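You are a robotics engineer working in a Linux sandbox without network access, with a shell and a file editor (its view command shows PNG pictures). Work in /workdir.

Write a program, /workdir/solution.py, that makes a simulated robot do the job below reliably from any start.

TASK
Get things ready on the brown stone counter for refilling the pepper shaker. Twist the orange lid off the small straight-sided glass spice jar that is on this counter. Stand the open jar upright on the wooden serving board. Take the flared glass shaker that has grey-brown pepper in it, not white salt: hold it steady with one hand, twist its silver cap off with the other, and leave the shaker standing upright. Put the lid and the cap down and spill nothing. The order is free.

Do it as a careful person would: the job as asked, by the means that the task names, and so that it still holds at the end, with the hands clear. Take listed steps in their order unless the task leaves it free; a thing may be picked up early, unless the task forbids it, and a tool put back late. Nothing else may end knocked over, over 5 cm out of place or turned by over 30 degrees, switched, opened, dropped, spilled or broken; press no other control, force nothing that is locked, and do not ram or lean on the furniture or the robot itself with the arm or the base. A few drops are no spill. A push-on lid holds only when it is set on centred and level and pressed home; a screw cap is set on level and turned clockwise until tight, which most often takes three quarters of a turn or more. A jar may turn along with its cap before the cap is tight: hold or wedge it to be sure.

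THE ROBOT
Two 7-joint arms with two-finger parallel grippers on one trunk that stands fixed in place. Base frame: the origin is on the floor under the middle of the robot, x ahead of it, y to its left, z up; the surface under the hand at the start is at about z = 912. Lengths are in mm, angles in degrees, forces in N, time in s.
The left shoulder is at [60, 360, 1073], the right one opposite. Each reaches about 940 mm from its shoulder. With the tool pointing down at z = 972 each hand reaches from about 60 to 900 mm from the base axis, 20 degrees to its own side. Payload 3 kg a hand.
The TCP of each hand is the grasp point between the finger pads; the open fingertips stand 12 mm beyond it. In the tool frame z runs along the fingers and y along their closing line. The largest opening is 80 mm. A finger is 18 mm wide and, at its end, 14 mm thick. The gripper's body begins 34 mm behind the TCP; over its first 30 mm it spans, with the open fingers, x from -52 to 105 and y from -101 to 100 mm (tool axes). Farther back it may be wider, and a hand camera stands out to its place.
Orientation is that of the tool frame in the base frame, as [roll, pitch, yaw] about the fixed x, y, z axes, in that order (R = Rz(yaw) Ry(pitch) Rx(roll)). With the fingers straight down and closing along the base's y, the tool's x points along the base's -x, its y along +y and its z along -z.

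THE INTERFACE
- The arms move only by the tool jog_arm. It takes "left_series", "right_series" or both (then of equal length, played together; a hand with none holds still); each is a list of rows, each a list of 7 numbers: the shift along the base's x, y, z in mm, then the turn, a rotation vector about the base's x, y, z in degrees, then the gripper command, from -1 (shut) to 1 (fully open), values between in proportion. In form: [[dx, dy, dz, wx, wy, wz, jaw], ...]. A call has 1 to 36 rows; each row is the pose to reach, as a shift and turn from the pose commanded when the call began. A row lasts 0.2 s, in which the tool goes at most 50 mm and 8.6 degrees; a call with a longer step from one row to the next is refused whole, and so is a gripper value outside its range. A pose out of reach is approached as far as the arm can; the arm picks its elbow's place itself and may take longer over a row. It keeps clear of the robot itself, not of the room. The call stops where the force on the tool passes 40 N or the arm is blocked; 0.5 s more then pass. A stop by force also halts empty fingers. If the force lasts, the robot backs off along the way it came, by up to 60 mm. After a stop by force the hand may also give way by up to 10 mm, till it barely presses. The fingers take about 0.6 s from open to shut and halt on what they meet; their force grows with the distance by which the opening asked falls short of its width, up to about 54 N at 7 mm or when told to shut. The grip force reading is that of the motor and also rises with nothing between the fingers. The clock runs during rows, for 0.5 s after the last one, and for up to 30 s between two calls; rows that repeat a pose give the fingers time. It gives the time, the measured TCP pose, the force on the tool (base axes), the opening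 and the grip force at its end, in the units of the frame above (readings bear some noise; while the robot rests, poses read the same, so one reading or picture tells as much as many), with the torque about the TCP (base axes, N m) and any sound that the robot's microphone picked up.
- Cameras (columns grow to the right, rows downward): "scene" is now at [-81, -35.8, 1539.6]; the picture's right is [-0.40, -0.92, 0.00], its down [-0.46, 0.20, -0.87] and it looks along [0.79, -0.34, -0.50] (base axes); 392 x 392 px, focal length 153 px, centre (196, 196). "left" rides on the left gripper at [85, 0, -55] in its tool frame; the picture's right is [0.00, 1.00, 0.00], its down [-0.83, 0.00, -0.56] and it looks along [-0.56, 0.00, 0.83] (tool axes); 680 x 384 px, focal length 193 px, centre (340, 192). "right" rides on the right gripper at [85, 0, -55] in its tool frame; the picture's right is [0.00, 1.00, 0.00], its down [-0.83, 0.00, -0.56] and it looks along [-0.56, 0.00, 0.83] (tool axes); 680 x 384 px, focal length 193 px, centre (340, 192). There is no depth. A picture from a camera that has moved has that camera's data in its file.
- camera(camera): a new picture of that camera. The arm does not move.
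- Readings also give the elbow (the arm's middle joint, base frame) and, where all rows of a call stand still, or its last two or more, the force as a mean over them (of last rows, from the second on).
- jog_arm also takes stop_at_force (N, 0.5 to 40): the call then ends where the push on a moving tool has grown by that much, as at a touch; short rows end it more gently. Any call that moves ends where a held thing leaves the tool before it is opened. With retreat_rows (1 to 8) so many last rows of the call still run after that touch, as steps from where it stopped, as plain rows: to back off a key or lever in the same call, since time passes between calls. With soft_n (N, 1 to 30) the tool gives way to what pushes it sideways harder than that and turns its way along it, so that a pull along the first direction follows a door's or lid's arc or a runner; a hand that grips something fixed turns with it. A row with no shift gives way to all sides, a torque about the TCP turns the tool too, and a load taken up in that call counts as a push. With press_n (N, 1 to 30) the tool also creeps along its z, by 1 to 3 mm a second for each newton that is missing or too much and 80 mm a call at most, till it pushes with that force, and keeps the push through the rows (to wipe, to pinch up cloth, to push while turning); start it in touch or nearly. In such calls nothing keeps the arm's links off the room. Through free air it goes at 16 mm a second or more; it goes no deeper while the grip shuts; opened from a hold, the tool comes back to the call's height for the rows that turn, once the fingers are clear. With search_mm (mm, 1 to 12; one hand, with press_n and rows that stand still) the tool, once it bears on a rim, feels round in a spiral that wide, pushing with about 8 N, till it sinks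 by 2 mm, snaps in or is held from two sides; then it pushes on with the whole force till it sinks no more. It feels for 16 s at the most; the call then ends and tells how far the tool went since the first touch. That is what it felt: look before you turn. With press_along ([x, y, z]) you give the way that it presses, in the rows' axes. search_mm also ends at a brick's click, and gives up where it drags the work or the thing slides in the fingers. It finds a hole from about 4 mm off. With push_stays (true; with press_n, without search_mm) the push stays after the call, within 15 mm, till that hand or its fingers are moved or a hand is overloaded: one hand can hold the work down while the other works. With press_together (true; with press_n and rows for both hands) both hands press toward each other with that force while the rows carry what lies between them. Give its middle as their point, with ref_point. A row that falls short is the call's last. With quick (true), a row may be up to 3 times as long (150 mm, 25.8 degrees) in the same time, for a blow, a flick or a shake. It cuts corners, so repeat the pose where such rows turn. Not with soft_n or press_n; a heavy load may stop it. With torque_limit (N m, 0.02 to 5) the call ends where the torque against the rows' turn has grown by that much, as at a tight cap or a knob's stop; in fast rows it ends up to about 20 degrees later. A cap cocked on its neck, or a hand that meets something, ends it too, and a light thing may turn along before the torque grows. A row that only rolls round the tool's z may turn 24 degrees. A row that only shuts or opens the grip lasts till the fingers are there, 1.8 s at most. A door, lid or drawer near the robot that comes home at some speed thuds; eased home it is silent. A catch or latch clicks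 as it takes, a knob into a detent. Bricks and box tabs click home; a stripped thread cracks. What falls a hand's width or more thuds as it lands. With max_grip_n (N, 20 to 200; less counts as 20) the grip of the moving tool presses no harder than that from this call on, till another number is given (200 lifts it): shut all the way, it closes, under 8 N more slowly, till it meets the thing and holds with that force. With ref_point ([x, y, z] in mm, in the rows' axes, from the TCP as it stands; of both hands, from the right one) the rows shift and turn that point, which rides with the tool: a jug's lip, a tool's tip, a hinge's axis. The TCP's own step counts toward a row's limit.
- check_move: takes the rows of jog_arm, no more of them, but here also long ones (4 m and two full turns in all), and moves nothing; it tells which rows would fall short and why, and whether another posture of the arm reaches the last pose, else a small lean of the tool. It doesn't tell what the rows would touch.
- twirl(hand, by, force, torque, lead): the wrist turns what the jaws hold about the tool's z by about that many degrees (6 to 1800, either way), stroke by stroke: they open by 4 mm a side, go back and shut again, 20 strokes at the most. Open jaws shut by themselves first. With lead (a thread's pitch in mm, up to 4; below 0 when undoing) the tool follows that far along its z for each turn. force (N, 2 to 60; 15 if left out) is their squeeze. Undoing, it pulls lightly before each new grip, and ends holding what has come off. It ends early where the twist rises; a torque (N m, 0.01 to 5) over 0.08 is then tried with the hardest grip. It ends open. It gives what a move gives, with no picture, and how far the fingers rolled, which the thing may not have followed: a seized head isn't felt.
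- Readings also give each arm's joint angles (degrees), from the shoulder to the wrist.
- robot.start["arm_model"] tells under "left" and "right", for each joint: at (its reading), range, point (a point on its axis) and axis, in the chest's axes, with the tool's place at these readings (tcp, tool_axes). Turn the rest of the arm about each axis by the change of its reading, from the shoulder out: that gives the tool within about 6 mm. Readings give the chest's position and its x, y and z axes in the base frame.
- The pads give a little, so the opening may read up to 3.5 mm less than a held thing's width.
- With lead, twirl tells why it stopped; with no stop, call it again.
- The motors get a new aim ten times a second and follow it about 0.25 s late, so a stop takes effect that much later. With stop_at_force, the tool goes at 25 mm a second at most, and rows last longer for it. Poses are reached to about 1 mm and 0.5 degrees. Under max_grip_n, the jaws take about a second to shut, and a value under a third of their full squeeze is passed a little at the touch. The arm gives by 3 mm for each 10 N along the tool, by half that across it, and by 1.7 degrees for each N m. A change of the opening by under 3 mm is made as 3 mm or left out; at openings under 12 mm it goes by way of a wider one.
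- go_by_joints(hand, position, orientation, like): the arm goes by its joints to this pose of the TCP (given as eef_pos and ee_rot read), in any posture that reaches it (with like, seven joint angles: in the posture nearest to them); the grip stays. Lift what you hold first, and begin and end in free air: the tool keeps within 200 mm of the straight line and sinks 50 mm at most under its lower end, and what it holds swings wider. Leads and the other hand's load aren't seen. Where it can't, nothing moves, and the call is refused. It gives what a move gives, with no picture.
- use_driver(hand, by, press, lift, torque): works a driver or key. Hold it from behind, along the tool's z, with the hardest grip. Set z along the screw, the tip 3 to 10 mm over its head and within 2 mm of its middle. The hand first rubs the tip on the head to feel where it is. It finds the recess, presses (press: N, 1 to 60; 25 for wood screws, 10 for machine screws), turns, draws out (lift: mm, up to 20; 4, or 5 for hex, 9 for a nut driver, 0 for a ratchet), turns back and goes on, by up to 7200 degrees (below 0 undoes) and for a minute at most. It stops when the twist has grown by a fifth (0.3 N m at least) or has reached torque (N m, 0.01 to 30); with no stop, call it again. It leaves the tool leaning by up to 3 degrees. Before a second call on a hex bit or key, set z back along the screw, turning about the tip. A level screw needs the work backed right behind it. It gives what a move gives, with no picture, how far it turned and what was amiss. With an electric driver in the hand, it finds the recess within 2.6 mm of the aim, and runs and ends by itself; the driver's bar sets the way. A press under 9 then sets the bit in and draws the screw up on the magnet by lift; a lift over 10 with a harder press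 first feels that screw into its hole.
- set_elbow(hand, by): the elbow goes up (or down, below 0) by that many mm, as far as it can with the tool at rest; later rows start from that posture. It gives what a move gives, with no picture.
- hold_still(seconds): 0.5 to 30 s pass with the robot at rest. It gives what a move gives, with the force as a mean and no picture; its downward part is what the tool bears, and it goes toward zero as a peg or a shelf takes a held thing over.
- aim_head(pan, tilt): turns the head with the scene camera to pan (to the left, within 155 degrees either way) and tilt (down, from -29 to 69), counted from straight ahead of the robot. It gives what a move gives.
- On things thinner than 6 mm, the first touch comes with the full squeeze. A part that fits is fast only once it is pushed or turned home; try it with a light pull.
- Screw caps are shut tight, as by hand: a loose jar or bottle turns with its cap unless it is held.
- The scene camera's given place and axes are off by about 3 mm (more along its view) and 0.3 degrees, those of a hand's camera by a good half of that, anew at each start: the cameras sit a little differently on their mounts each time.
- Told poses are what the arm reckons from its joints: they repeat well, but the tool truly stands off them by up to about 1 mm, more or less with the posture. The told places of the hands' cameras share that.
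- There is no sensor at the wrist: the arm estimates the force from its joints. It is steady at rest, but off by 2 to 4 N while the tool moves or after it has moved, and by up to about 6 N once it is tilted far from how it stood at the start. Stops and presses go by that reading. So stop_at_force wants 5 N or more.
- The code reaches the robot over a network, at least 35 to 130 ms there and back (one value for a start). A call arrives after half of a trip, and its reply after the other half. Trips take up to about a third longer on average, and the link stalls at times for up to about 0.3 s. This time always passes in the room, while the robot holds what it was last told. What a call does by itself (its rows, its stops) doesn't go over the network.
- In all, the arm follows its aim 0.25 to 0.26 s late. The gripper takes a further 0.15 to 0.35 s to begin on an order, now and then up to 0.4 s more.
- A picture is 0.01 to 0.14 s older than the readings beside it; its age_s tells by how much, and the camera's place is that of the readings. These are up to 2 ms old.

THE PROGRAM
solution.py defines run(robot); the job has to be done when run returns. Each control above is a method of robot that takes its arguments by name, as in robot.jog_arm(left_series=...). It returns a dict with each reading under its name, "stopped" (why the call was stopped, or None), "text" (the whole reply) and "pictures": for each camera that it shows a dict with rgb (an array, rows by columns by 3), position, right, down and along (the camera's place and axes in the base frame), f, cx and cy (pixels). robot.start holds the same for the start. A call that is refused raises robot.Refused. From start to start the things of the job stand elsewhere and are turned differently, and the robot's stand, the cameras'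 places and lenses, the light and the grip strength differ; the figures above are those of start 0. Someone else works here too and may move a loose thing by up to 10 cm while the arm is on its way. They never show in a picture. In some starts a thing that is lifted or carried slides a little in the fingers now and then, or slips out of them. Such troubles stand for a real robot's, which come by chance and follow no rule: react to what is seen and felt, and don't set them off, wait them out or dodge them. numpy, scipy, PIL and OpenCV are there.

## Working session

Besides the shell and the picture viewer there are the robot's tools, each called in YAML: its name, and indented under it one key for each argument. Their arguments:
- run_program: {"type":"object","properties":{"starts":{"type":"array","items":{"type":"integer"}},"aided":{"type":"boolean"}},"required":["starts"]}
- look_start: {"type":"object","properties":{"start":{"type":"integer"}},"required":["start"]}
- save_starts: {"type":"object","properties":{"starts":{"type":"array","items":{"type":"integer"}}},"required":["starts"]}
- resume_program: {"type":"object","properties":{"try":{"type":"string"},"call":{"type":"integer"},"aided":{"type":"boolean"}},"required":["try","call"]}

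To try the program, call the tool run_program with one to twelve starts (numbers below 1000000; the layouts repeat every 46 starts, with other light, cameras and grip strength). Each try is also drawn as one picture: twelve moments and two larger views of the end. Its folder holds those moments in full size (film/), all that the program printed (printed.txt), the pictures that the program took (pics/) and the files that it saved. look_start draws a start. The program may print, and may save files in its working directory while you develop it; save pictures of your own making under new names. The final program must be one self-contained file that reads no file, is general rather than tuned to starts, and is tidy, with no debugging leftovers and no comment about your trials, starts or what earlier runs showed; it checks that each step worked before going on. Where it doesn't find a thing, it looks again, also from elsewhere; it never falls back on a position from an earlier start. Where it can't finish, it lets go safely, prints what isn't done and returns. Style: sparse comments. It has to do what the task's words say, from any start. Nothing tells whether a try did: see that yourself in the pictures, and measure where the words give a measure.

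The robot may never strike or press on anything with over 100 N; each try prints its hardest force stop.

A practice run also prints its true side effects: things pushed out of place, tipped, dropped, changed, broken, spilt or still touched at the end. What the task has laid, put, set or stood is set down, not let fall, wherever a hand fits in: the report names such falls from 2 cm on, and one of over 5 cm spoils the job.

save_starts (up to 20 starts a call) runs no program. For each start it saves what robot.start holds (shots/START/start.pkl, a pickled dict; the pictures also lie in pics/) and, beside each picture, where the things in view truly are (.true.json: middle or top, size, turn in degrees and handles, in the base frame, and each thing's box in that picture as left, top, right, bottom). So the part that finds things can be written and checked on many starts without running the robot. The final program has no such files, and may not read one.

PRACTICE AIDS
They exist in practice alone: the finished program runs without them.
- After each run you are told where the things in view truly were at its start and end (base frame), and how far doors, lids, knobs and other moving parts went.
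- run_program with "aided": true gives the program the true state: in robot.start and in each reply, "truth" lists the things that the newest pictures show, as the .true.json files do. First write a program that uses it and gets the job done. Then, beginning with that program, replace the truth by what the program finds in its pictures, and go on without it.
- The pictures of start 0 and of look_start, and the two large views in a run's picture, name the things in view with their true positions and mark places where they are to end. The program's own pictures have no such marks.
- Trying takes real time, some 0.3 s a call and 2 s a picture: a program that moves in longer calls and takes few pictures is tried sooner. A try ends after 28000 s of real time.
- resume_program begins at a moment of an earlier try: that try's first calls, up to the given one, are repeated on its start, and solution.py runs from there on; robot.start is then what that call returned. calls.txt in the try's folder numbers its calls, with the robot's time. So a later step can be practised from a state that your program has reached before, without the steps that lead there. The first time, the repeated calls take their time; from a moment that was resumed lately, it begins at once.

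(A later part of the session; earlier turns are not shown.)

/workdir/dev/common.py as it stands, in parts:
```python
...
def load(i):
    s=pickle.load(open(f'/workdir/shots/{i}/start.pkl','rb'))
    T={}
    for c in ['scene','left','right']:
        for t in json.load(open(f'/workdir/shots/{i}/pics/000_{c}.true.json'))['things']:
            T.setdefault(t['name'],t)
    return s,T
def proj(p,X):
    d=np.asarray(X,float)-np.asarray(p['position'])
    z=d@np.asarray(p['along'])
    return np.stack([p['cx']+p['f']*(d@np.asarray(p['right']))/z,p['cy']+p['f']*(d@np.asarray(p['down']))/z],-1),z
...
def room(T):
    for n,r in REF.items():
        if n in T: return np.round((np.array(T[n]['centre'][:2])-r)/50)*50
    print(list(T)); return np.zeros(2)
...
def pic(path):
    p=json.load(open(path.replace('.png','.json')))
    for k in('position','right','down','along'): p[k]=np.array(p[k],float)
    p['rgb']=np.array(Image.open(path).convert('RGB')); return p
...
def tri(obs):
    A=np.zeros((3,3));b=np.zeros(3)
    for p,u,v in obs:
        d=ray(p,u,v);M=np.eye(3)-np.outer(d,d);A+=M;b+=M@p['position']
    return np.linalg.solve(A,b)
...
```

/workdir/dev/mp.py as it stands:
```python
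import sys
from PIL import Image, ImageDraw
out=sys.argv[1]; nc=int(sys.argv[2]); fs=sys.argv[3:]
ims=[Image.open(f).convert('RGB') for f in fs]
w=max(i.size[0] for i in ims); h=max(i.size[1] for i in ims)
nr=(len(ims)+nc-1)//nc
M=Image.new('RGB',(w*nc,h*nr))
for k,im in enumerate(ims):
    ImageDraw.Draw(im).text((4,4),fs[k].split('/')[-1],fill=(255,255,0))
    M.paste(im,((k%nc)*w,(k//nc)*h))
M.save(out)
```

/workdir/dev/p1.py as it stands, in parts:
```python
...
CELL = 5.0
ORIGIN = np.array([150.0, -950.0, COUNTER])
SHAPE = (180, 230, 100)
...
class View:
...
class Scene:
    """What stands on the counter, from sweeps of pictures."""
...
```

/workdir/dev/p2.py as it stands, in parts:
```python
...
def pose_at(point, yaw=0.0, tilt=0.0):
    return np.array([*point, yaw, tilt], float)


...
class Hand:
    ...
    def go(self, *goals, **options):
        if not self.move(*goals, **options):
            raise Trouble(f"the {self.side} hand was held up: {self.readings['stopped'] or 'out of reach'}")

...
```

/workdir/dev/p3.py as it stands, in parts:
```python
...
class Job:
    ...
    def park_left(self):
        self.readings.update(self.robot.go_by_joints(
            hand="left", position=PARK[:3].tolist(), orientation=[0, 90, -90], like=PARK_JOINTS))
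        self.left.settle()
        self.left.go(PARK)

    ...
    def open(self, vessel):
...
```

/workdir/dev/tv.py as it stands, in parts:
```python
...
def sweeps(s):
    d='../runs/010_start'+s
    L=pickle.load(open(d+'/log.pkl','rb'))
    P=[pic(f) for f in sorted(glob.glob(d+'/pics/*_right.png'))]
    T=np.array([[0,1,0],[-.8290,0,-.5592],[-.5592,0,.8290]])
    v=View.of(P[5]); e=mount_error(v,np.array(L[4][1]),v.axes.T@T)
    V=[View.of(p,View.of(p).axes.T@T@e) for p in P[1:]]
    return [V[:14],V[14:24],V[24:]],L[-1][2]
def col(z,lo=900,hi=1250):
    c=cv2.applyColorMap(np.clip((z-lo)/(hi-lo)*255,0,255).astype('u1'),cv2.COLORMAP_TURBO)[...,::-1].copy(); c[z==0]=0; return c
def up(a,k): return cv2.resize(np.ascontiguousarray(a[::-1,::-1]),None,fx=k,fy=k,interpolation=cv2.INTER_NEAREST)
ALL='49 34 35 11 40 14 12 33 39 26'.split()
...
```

View /workdir/runs/013_start0/film.png

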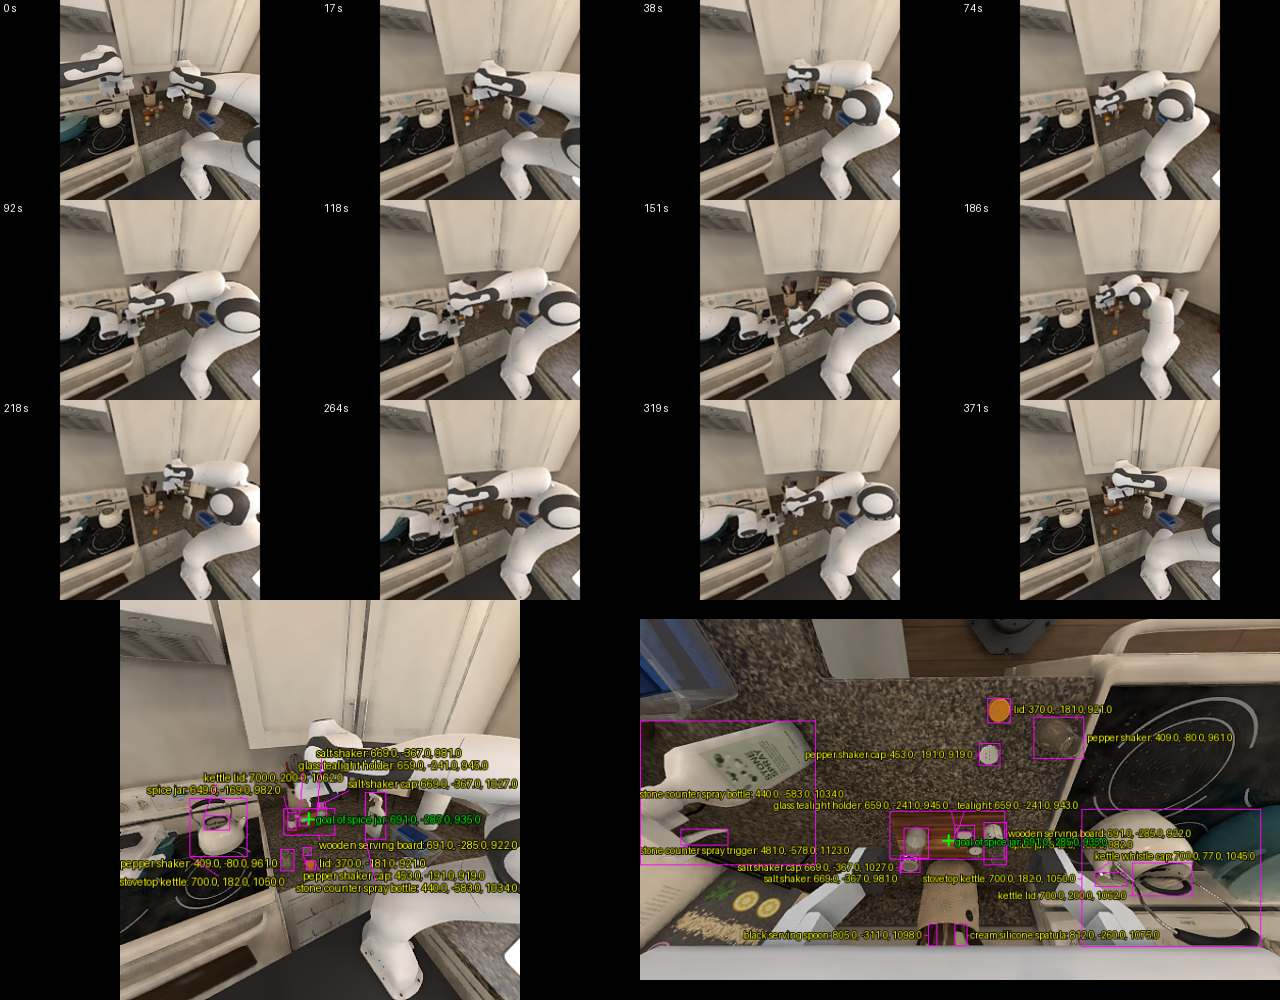

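```bash
cd /workdir/dev; cat > scenes.py <<'E'
import pickle
from tv import sweeps,ALL
from p1 import *
out={}
for s in ALL:
    S,T=sweeps(s); out[s]=([[ (v.image,v.position,v.axes,v.lens) for v in w] for w in S],T)
pickle.dump(out,open('/tmp/sw.pkl','wb'))
E
python scenes.py; cat > tb.py <<'E'
import pickle,sys
from PIL import Image
from p1 import *
from tv import col,up
D=pickle.load(open('/tmp/sw.pkl','rb'))
rows=[]
for s in sys.argv[1:]:
    S,T=D[s]; sc=Scene([[View(*v) for v in w] for w in S])
    b=T['wooden serving board']; c=np.array(b['centre'][:2]); print(s,b, sc.corner)
    im=col(sc.heights); 
    e=sc.board&~ndimage.binary_erosion(sc.board); im[e]=255
    im=up(im,3).copy()
    a=np.radians(b['turn'] if 'turn' in b else b['turned']); R=np.array([[np.cos(a),-np.sin(a)],[np.sin(a),np.cos(a)]])
    P=c+np.array([[145,81],[-145,81],[-145,-81],[145,-81]])@R.T
    ij=(P-ORIGIN[:2])/CELL; px=np.c_[(SHAPE[1]-1-ij[:,1])*3+1,(SHAPE[0]-1-ij[:,0])*3+1]
    cv2.polylines(im,[np.round(px).astype(np.int32)],True,(255,0,255),1)
    rows.append(im[:,90:])
Image.fromarray(np.vstack([np.hstack(rows[:2]),np.hstack(rows[2:4])])).save('m1.png')
E
python tb.py 40 49 35 26
```

```text
40 {'name': 'wooden serving board', 'centre': [715.0, -348.0, 922.0], 'size': [290.0, 162.0, 20.0], 'yaw': -75.0, 'tilt': 0, 'foot_top_z': [912.0, 932.0]} [ 415. -485.]Traceback (most recent call last):
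  File "/workdir/dev/tb.py", line 13, in <module>
    a=np.radians(b['turn'] if 'turn' in b else b['turned']); R=np.array([[np.cos(a),-np.sin(a)],[np.sin(a),np.cos(a)]])
                                               ~^^^^^^^^^^
KeyError: 'turned'
```

View /workdir/dev/m1.png

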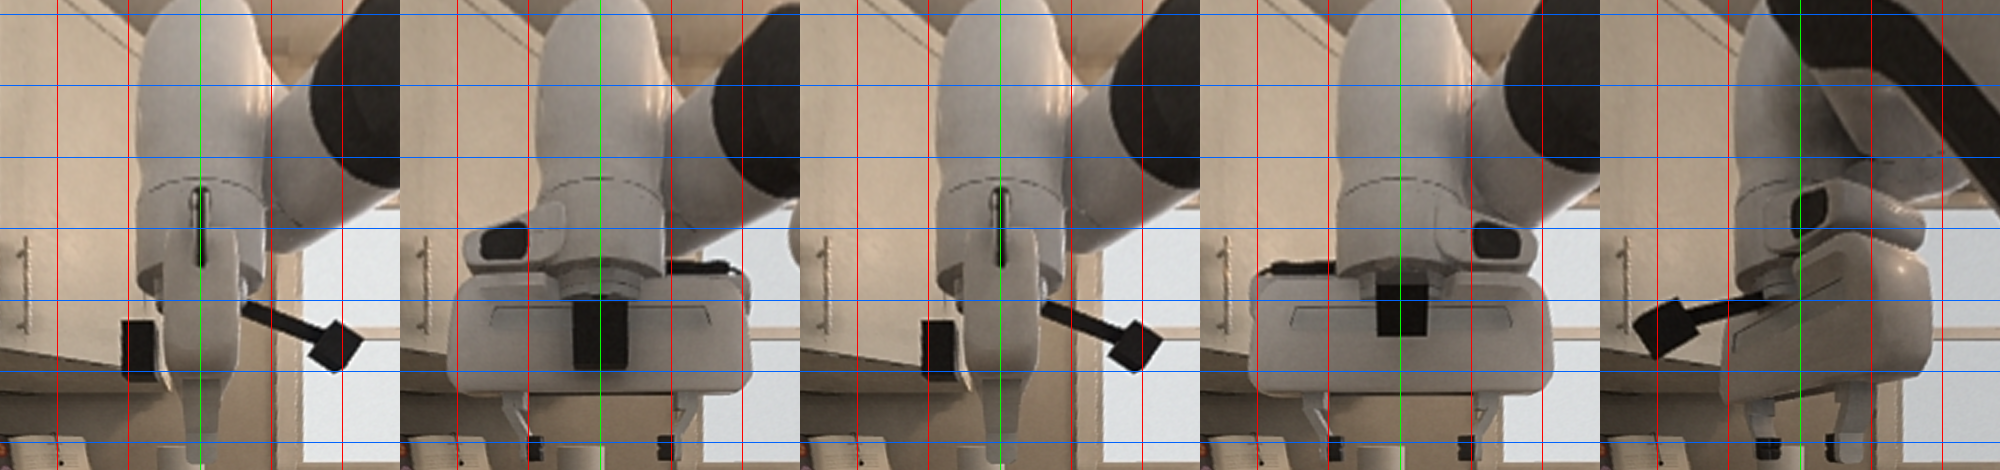

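```bash
cd /workdir/dev; sed -i "s/b\['turn'\] if 'turn' in b else b\['turned'\]/b['yaw']/; s/print(s,b, sc.corner)/print(s,sc.corner)/" tb.py; python tb.py 40 49 35 26
```

```text
40 [ 415. -485.]
49 [ 420. -485.]
35 [ 320. -485.]
26 [ 415. -485.]
```

View /workdir/dev/m1.png

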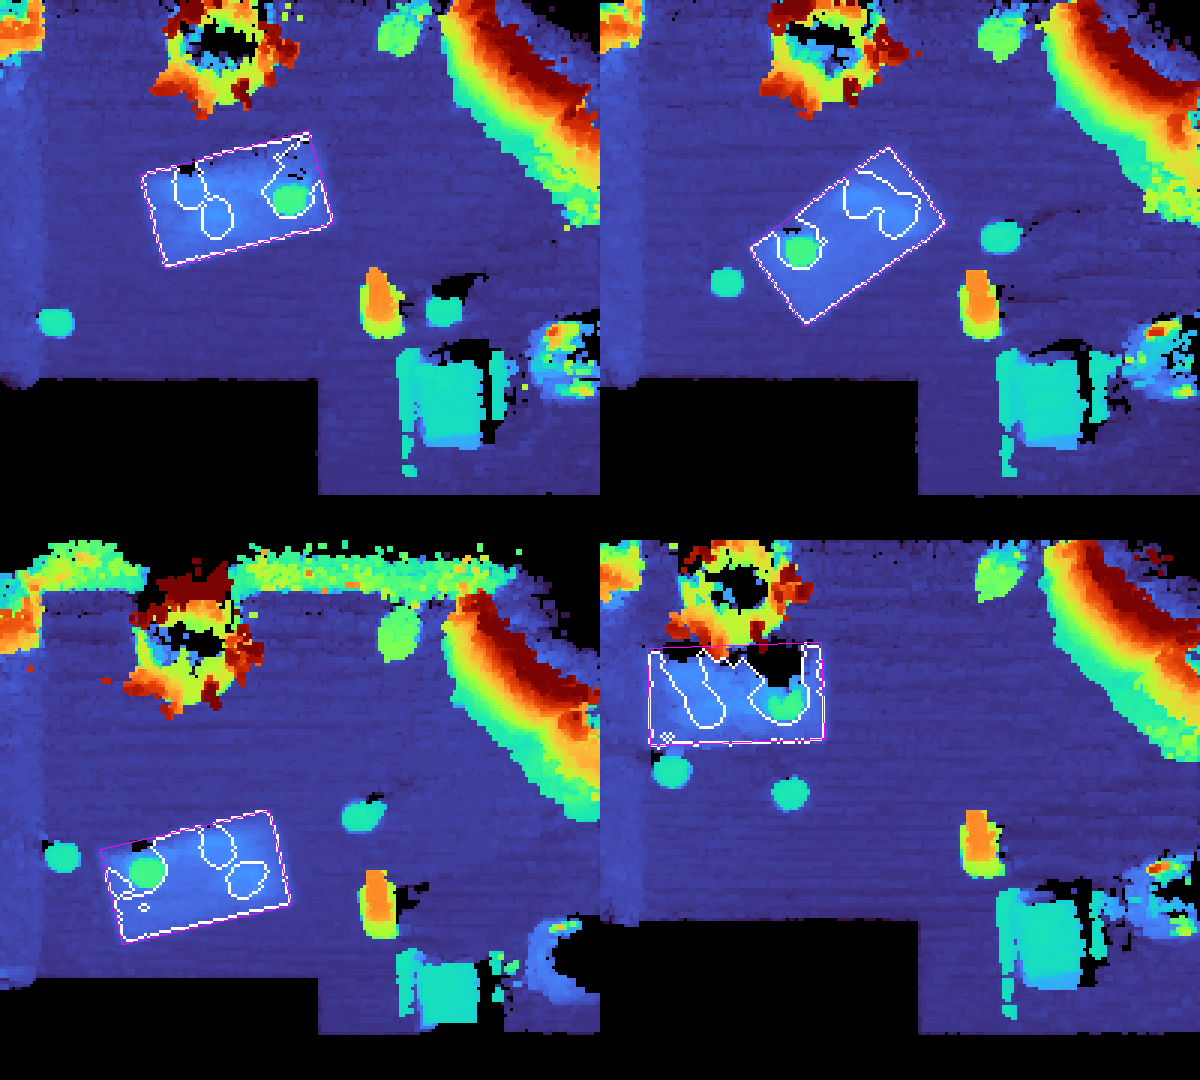

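```bash
cd /workdir/dev; cat common.py | head -40; ls ../runs/013_start0/film; ls ../shots/0 ../shots/0/pics; cat laymap.py | head -30
```

```text
import pickle,json,numpy as np,cv2
def load(i):
    s=pickle.load(open(f'/workdir/shots/{i}/start.pkl','rb'))
    T={}
    for c in ['scene','left','right']:
        for t in json.load(open(f'/workdir/shots/{i}/pics/000_{c}.true.json'))['things']:
            T.setdefault(t['name'],t)
    return s,T
def proj(p,X):
    d=np.asarray(X,float)-np.asarray(p['position'])
    z=d@np.asarray(p['along'])
    return np.stack([p['cx']+p['f']*(d@np.asarray(p['right']))/z,p['cy']+p['f']*(d@np.asarray(p['down']))/z],-1),z
def ortho(p,z=912,x0=100,x1=1000,y0=-900,y1=300,res=1.0):
    xs=np.arange(x1,x0,-res); ys=np.arange(y1,y0,-res)
    X,Y=np.meshgrid(xs,ys,indexing='ij')
    uv,d=proj(p,np.stack([X,Y,np.full_like(X,z)],-1))
    uv[d<=0]=-10
    return cv2.remap(p['rgb'],(uv[...,0]-.5).astype('f4'),(uv[...,1]-.5).astype('f4'),cv2.INTER_CUBIC)
REF={'stone counter spray bottle':(440,-583),'stone counter spray trigger':(481,-578),'kettle whistle cap':(700,77),'blue sponge':(279,-697),'kettle lid':(700,200)}
def room(T):
    for n,r in REF.items():
        if n in T: return np.round((np.array(T[n]['centre'][:2])-r)/50)*50
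    print(list(T)); return np.zeros(2)
from PIL import Image
def pic(path):
    p=json.load(open(path.replace('.png','.json')))
    for k in('position','right','down','along'): p[k]=np.array(p[k],float)
    p['rgb']=np.array(Image.open(path).convert('RGB')); return p
def ray(p,u,v):
    d=p['along']+p['right']*(u-p['cx'])/p['f']+p['down']*(v-p['cy'])/p['f']; return d/np.linalg.norm(d)
def tri(obs):
    A=np.zeros((3,3));b=np.zeros(3)
    for p,u,v in obs:
        d=ray(p,u,v);M=np.eye(3)-np.outer(d,d);A+=M;b+=M@p['position']
    return np.linalg.solve(A,b)
def plane_view(p,o,ex,ey,w,h,res):
    a,b=np.meshgrid(np.arange(w)*res,np.arange(h)*res)
    X=np.array(o,float)+a[...,None]*np.array(ex)+b[...,None]*np.array(ey)
    uv,d=proj(p,X); uv[d<=0]=-10
    return cv2.remap(p['rgb'],(uv[...,0]-.5).astype('f4'),(uv[...,1]-.5).astype('f4'),cv2.INTER_CUBIC)
00_0s.png
01_17s.png
02_38s.png
03_74s.png
04_92s.png
05_118s.png
06_151s.png
07_186s.png
08_218s.png
09_264s.png
10_319s.png
11_371s.png
../shots/0:
pics
start.pkl

../shots/0/pics:
000_left.json
000_left.png
000_left.true.json
000_right.json
000_right.png
000_right.true.json
000_scene.json
000_scene.png
000_scene.true.json
from common import *
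from PIL import ImageDraw
W=250;H=200
M=Image.new('RGB',(W*8,H*6),'white')
for i in range(46):
    s,T=load(i); off=room(T)
    im=Image.new('RGB',(W,H),(200,190,170)); d=ImageDraw.Draw(im)
    def P(x,y): return ((100-y)/4,(1000-x)/4)
    d.line([P(320+off[0],100),P(320+off[0],-485+off[1]),P(200,-485+off[1])],fill='black')
    d.line([P(320+off[0],-15+off[1]),P(1000,-15+off[1])],fill='black')
    d.line([P(650+off[0],-37+off[1]),P(650+off[0],-540+off[1]),P(330+off[0],-860+off[1])],fill='gray')
    def rect(c,sz,yaw,col):
        a=np.radians(yaw);u=np.array([np.cos(a),np.sin(a)]);v=np.array([-u[1],u[0]])
        d.polygon([P(*(np.array(c[:2])+u*sz[0]/2*p+v*sz[1]/2*q)) for p,q in((1,1),(1,-1),(-1,-1),(-1,1))],fill=col)
    def circ(c,r,col):
        x,y=P(*c[:2]); d.ellipse([x-r/4,y-r/4,x+r/4,y+r/4],fill=col)
    b=T['wooden serving board']; rect(b['centre'],b['size'],b['yaw'],(150,70,30))
    rect((440+off[0],-583+off[1]),(110,46),0,'white')
    for n,t in T.items():
        if 'tealight' in n or 'candle' in n: circ(t['centre'],22,'gray')
    if 'salt shaker' in T: circ(T['salt shaker']['centre'],28,'white')
    circ(T['spice jar']['centre'],22,'orange'); circ(T['pepper shaker']['centre'],28,'black')
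    d.text((2,2),f"{i} off{off.astype(int)}",fill='blue'); d.rectangle([0,0,W-1,H-1],outline='blue')
    M.paste(im,(i%8*W,i//8*H))
    if i<1: print({n:(t['centre'],t.get('size')) for n,t in T.items()})
M.save('m1.png')
```

```bash
cd /workdir/dev; python - <<'E'
from common import *
ims=[]
for i in (0,40):
    s,T=load(i); off=room(T); p=s['pictures']['scene']; p={k:(np.array(v) if k!='rgb' else v) for k,v in p.items()}
    k=3; im=cv2.resize(p['rgb'],None,fx=k,fy=k,interpolation=cv2.INTER_CUBIC)
    P=np.array([(650,-37,1370),(650,-540,1370),(330,-860,1370),(0,-860,1370)])+[*off,0]
    uv=proj(p,P)[0]*k
    cv2.polylines(im,[uv.astype(np.int32)],False,(255,0,0),1)
    ims.append(im[150:900,300:1176]); print(off,p['position'])
Image.fromarray(np.hstack(ims)).save('m1.png')
E
```

```text
[0. 0.] [ -81.   -35.8 1539.6]
[100.   0.] [ -86.6  -26.4 1517.9]
```

View /workdir/dev/m1.png

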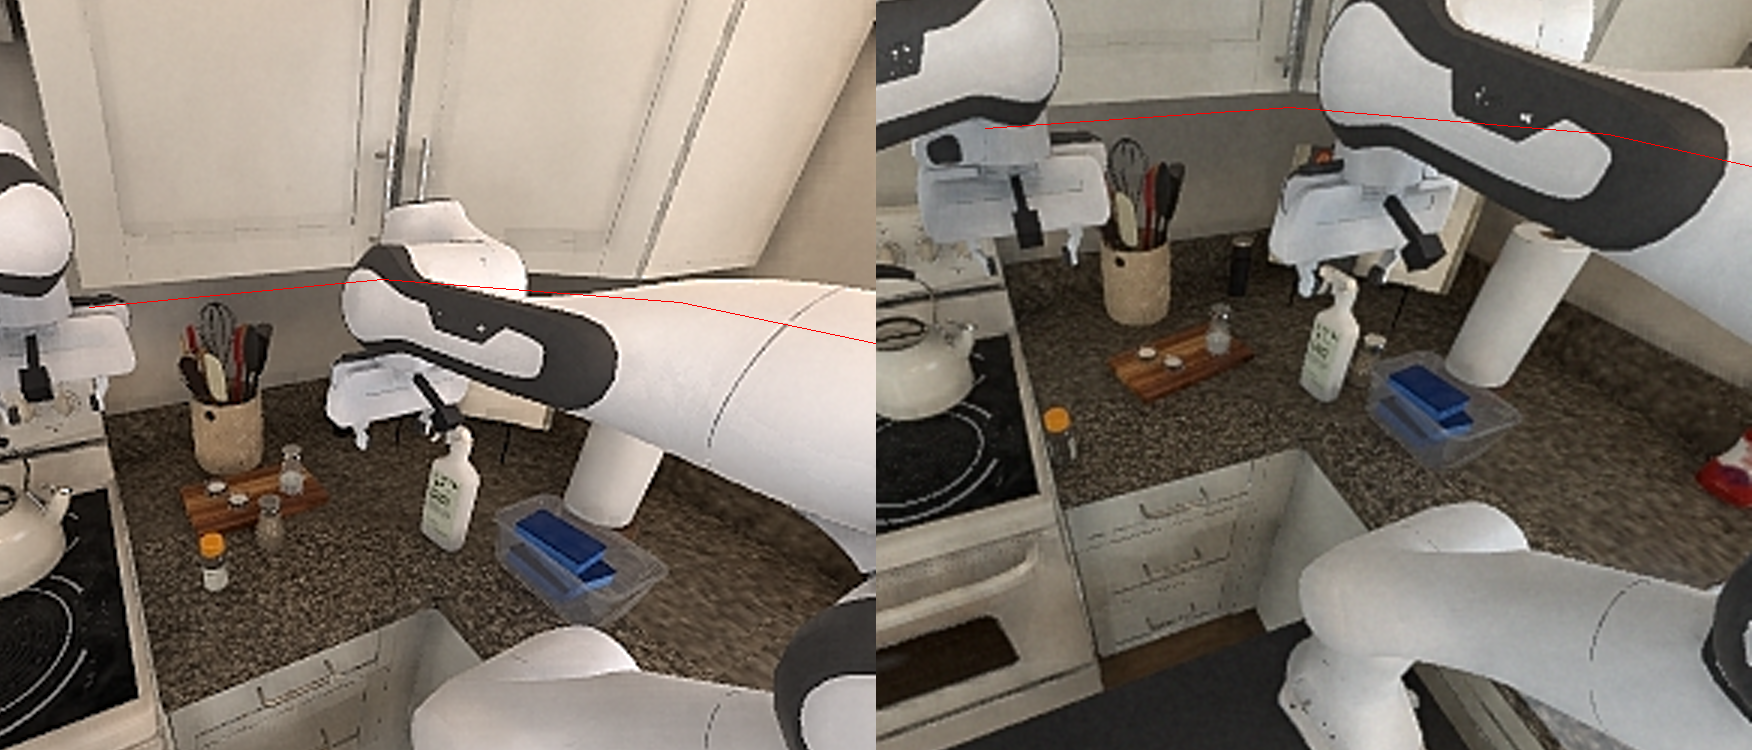

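```bash
cd /workdir/dev; cat p1.py p2.py p3.py > ../solution.py; cat >> ../solution.py <<'E'

def run(robot):
    job = Job(robot)
    job.park_left()
    job.right.go(pose_at((370,-400,1230)), pose_at((250,-560,1200)))
    for p in [(400,100,1200),(300,-50,1150),(500,-100,1150),(450,-200,1350),(330,-200,1250)]:
        job.left.go(pose_at(p), rest=2)
        robot.camera(camera='left')
    robot.camera(camera='scene')
E
```

```text
(no output)
```

run_program:
  starts: [0]
  aided: true

```text
start 0: the program ran to its end; ended at 21 s after 14 calls; force stops 0; side effects: none; picture: runs/014_start0/film.png
truly, at the start (base frame, mm): spice jar middle [490.0, -143.0, 962.0], turned -30.0 degrees; wooden serving board middle [691.0, -285.0, 922.0], turned -88.0 degrees; pepper shaker middle [551.0, -270.0, 961.0], turned -70.0 degrees; stone counter spray trigger middle [481.0, -578.0, 1123.0], turned to -0.0 degrees (shut 0.0, open 24.0); stone counter spray bottle middle [440.0, -583.0, 1034.0], turned -172.0 degrees; pepper shaker cap middle [551.0, -270.0, 1007.0], turned -70.0 degrees; lid middle [490.0, -143.0, 1006.0], turned -30.0 degrees; kettle whistle cap middle [700.0, 77.0, 1045.0], turned to -0.0 degrees (shut 0.0, open 70.0); salt shaker cap middle [669.0, -367.0, 1027.0], turned -90.0 degrees; kettle lid middle [700.0, 200.0, 1062.0], turned -90.0 degrees; salt shaker middle [669.0, -367.0, 981.0], turned -90.0 degrees; stovetop kettle middle [700.0, 182.0, 1050.0], turned -90.0 degrees; blue sponge middle [279.0, -697.0, 991.0]; right front knob middle [877.0, 51.0, 1127.0], turned to 0.0 degrees (shut 0.0, open 300.0); blue sponge middle [259.0, -708.0, 961.0]; tealight middle [659.0, -241.0, 943.0], turned -20.0 degrees
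truly, at the end (base frame, mm): spice jar middle [490.0, -143.0, 962.0], turned -30.0 degrees; wooden serving board middle [691.0, -285.0, 922.0], turned -88.0 degrees; pepper shaker middle [551.0, -270.0, 961.0], turned -70.0 degrees; stone counter spray trigger middle [481.0, -578.0, 1123.0], turned to -0.0 degrees (shut 0.0, open 24.0); blue sponge middle [279.0, -697.0, 991.0]; stone counter spray bottle middle [440.0, -583.0, 1034.0], turned -172.0 degrees; blue sponge middle [259.0, -708.0, 961.0]; clear plastic tub middle [255.0, -700.0, 962.0], turned -88.0 degrees; lid middle [490.0, -143.0, 1006.0], turned -30.0 degrees; blue sponge middle [275.0, -694.0, 931.0]; pepper shaker cap middle [551.0, -270.0, 1007.0], turned -70.0 degrees; paper towel roll middle [348.0, -910.0, 1082.0], turned -90.0 degrees; salt shaker cap middle [669.0, -367.0, 1027.0], turned -90.0 degrees; paper towel holder middle [348.0, -910.0, 1064.0], turned -90.0 degrees
truly, parts that move: stone counter spray trigger turns from 0 (shut) to 24 (open) degrees: -0 at the start, -0 to -0 on the way, -0 at the end; kettle whistle cap turns from 0 (shut) to 70 (open) degrees: -0 at the start, -0 to -0 on the way, -0 at the end; right front knob turns from 0 (shut) to 300 (open) degrees: 0 at the start, 0 to 0 on the way, 0 at the end
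```

```bash
cd /workdir/runs/014_start0; python ../../dev/mp.py /tmp/m.png 2 $(ls pics/*_left.png | tail -5) $(ls pics/*_scene.png | tail -1)
```

```text
(no output)
```

View /tmp/m.png

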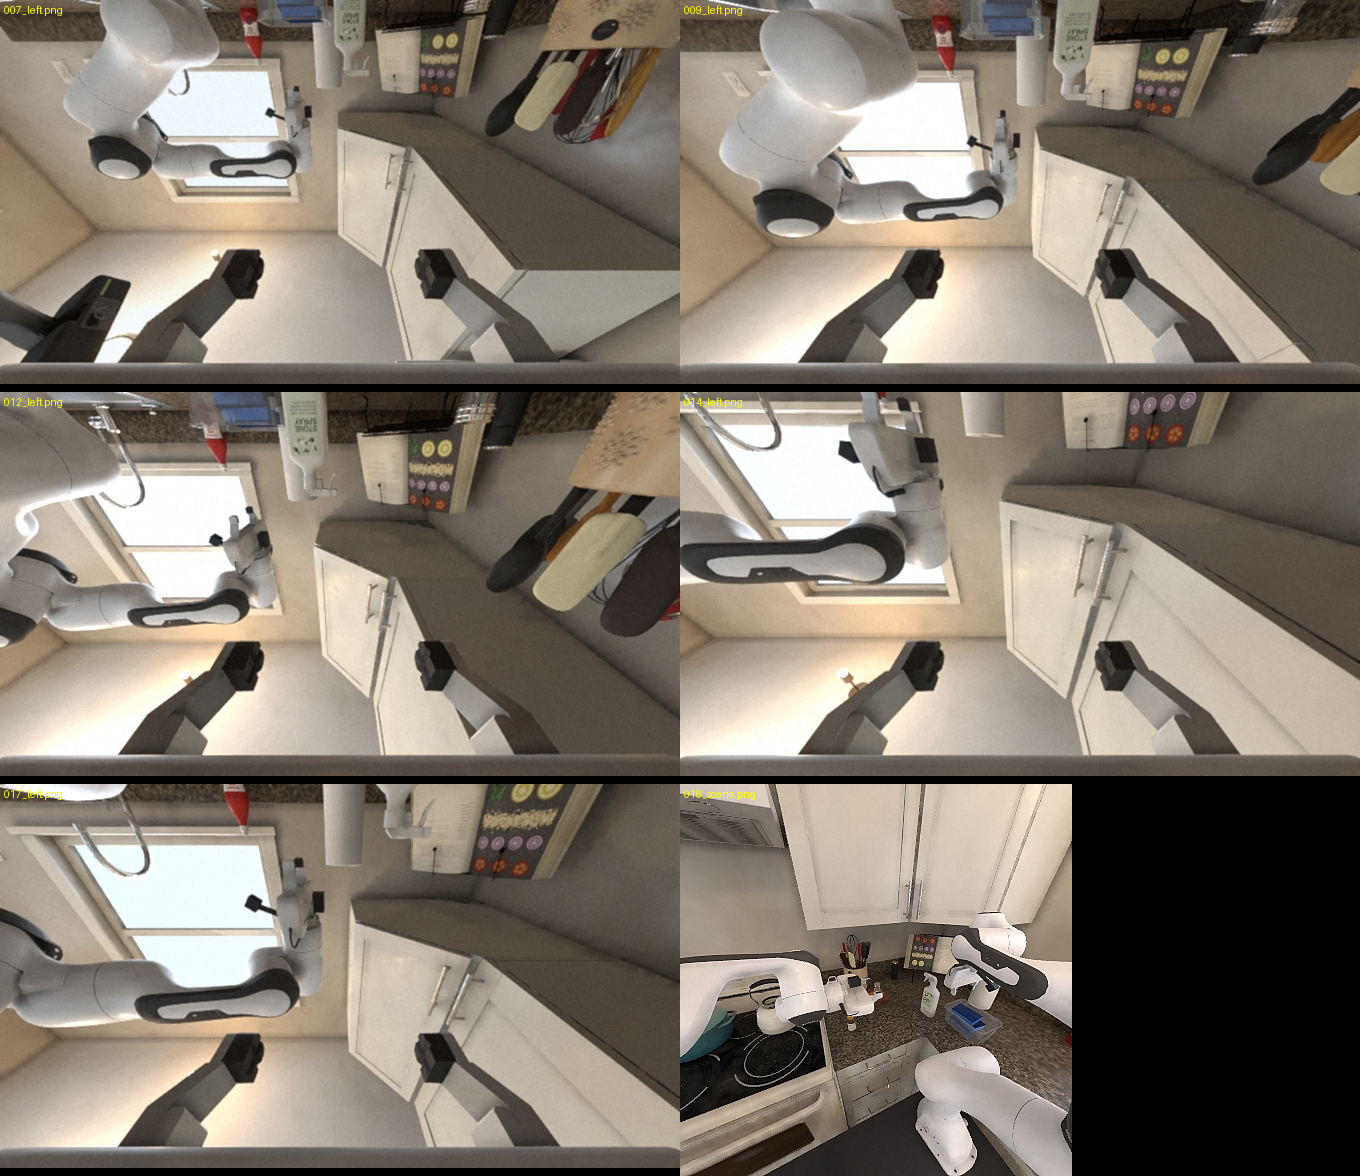

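```bash
cd /workdir/dev; python - <<'E'
from common import *
np.set_printoptions(precision=0,suppress=True)
P=[pic(f'../runs/014_start0/pics/{n}_left.png') for n in ('007','009','012','014','017')]
S=pic('../runs/014_start0/pics/018_scene.png')
print('C',tri([(P[0],339,127),(P[1],1034-680,141),(P[2],315,544-392),(P[3],1001-680,501-392),(P[4],351,921-784)]))
print('B',tri([(P[0],411,147),(P[1],1127-680,178),(P[2],395,577-392),(P[3],1123-680,524-392),(P[4],482,959-784),(S,916-680,922-784)]))
print('A',tri([(P[0],523,269),(P[1],1294-680,345),(S,809-680,928-784)]))
print('Cback',tri([(P[0],340,112),(P[1],1038-680,126),(P[2],322,522-392),(P[3],1008-680,485-392),(P[4],355,899-784)]))
print('h1 bottom',tri([(P[0],392,153),(P[2],375,584-392),(P[3],1086-680,536-392),(P[4],446,965-784)]))
print('h2 bottom',tri([(P[3],1109-680,540-392),(P[4],468,974-784),(P[1],1122-680,191)]))
E
```

```text
C [ 378. -934. 1416.]
B [ 678. -585. 1400.]
A [ 693.  -61. 1400.]
Cback [  400. -1121.  1378.]
h1 bottom [ 610. -582. 1426.]
h2 bottom [ 626. -513. 1411.]
```

```bash
cd /workdir/dev; python - <<'E'
from common import *
from scipy import ndimage, optimize
np.set_printoptions(precision=0,suppress=True)
P=[pic(f'../runs/014_start0/pics/{n}_left.png') for n in ('007','009','012','014','017')]
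S=pic('../runs/014_start0/pics/018_scene.png')
G=[ndimage.gaussian_gradient_magnitude(p['rgb'].mean(2),1.0) for p in P+[S]]
def sc(a,b):
    X=np.linspace(a,b,80); t=0
    for p,g in zip(P+[S],G):
        uv,z=proj(p,X); uv=uv[z>20]; t+=np.sqrt(ndimage.map_coordinates(g,[uv[:,1]-.5,uv[:,0]-.5],order=1)).sum()
    return t
R=[(sc((x,-80,z),(x,-520,z)),x,z) for x in range(600,740,2) for z in range(1340,1440,2)]
R.sort(reverse=True); print(R[:5])
x,z=R[0][1:]
best=[]
for zz in range(1350,1430,4):
  for d in range(1100,1340,4):
    for k in (-20,-10,0,10,20):
        best.append((sc((400,400-d+k,zz),(620,620-d-k,zz)),zz,d,k))
best.sort(reverse=True); print(best[:5])
E
```

```text
[(np.float64(2378.650181655778), 676, 1392), (np.float64(2376.434196739538), 678, 1392), (np.float64(2373.4858526111175), 674, 1390), (np.float64(2326.139976658094), 680, 1394), (np.float64(2290.4009319477), 676, 1390)]
[(np.float64(2937.7106445529926), 1394, 1208, 0), (np.float64(2903.8722500089243), 1394, 1212, 0), (np.float64(2876.671430149217), 1394, 1204, 0), (np.float64(2841.2850588737883), 1394, 1208, -10), (np.float64(2839.7219765333166), 1394, 1208, 10)]
```

```bash
cd /workdir/dev; python - <<'E'
from common import *
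from scipy import ndimage
P=[pic(f'../runs/014_start0/pics/{n}_left.png') for n in ('012','014','017')]
ims=[]
for p in P:
    k=3; im=cv2.resize(p['rgb'],None,fx=k,fy=k,interpolation=cv2.INTER_CUBIC)
    X=np.array([(676,-200,1393),(676,-532,1393),(378,-830,1393)])
    cv2.polylines(im,[(proj(p,X)[0]*k).astype(np.int32)],False,(255,0,0),1)
    for h in [(644,-500),(622,-545)]:
        cv2.polylines(im,[(proj(p,np.array([(*h,1420),(*h,1560)]))[0]*k).astype(np.int32)],False,(0,0,255),1)
    ims.append(im[250:850,900:1550])
Image.fromarray(np.hstack(ims)).save('m1.png')
E
```

```text
(no output)
```

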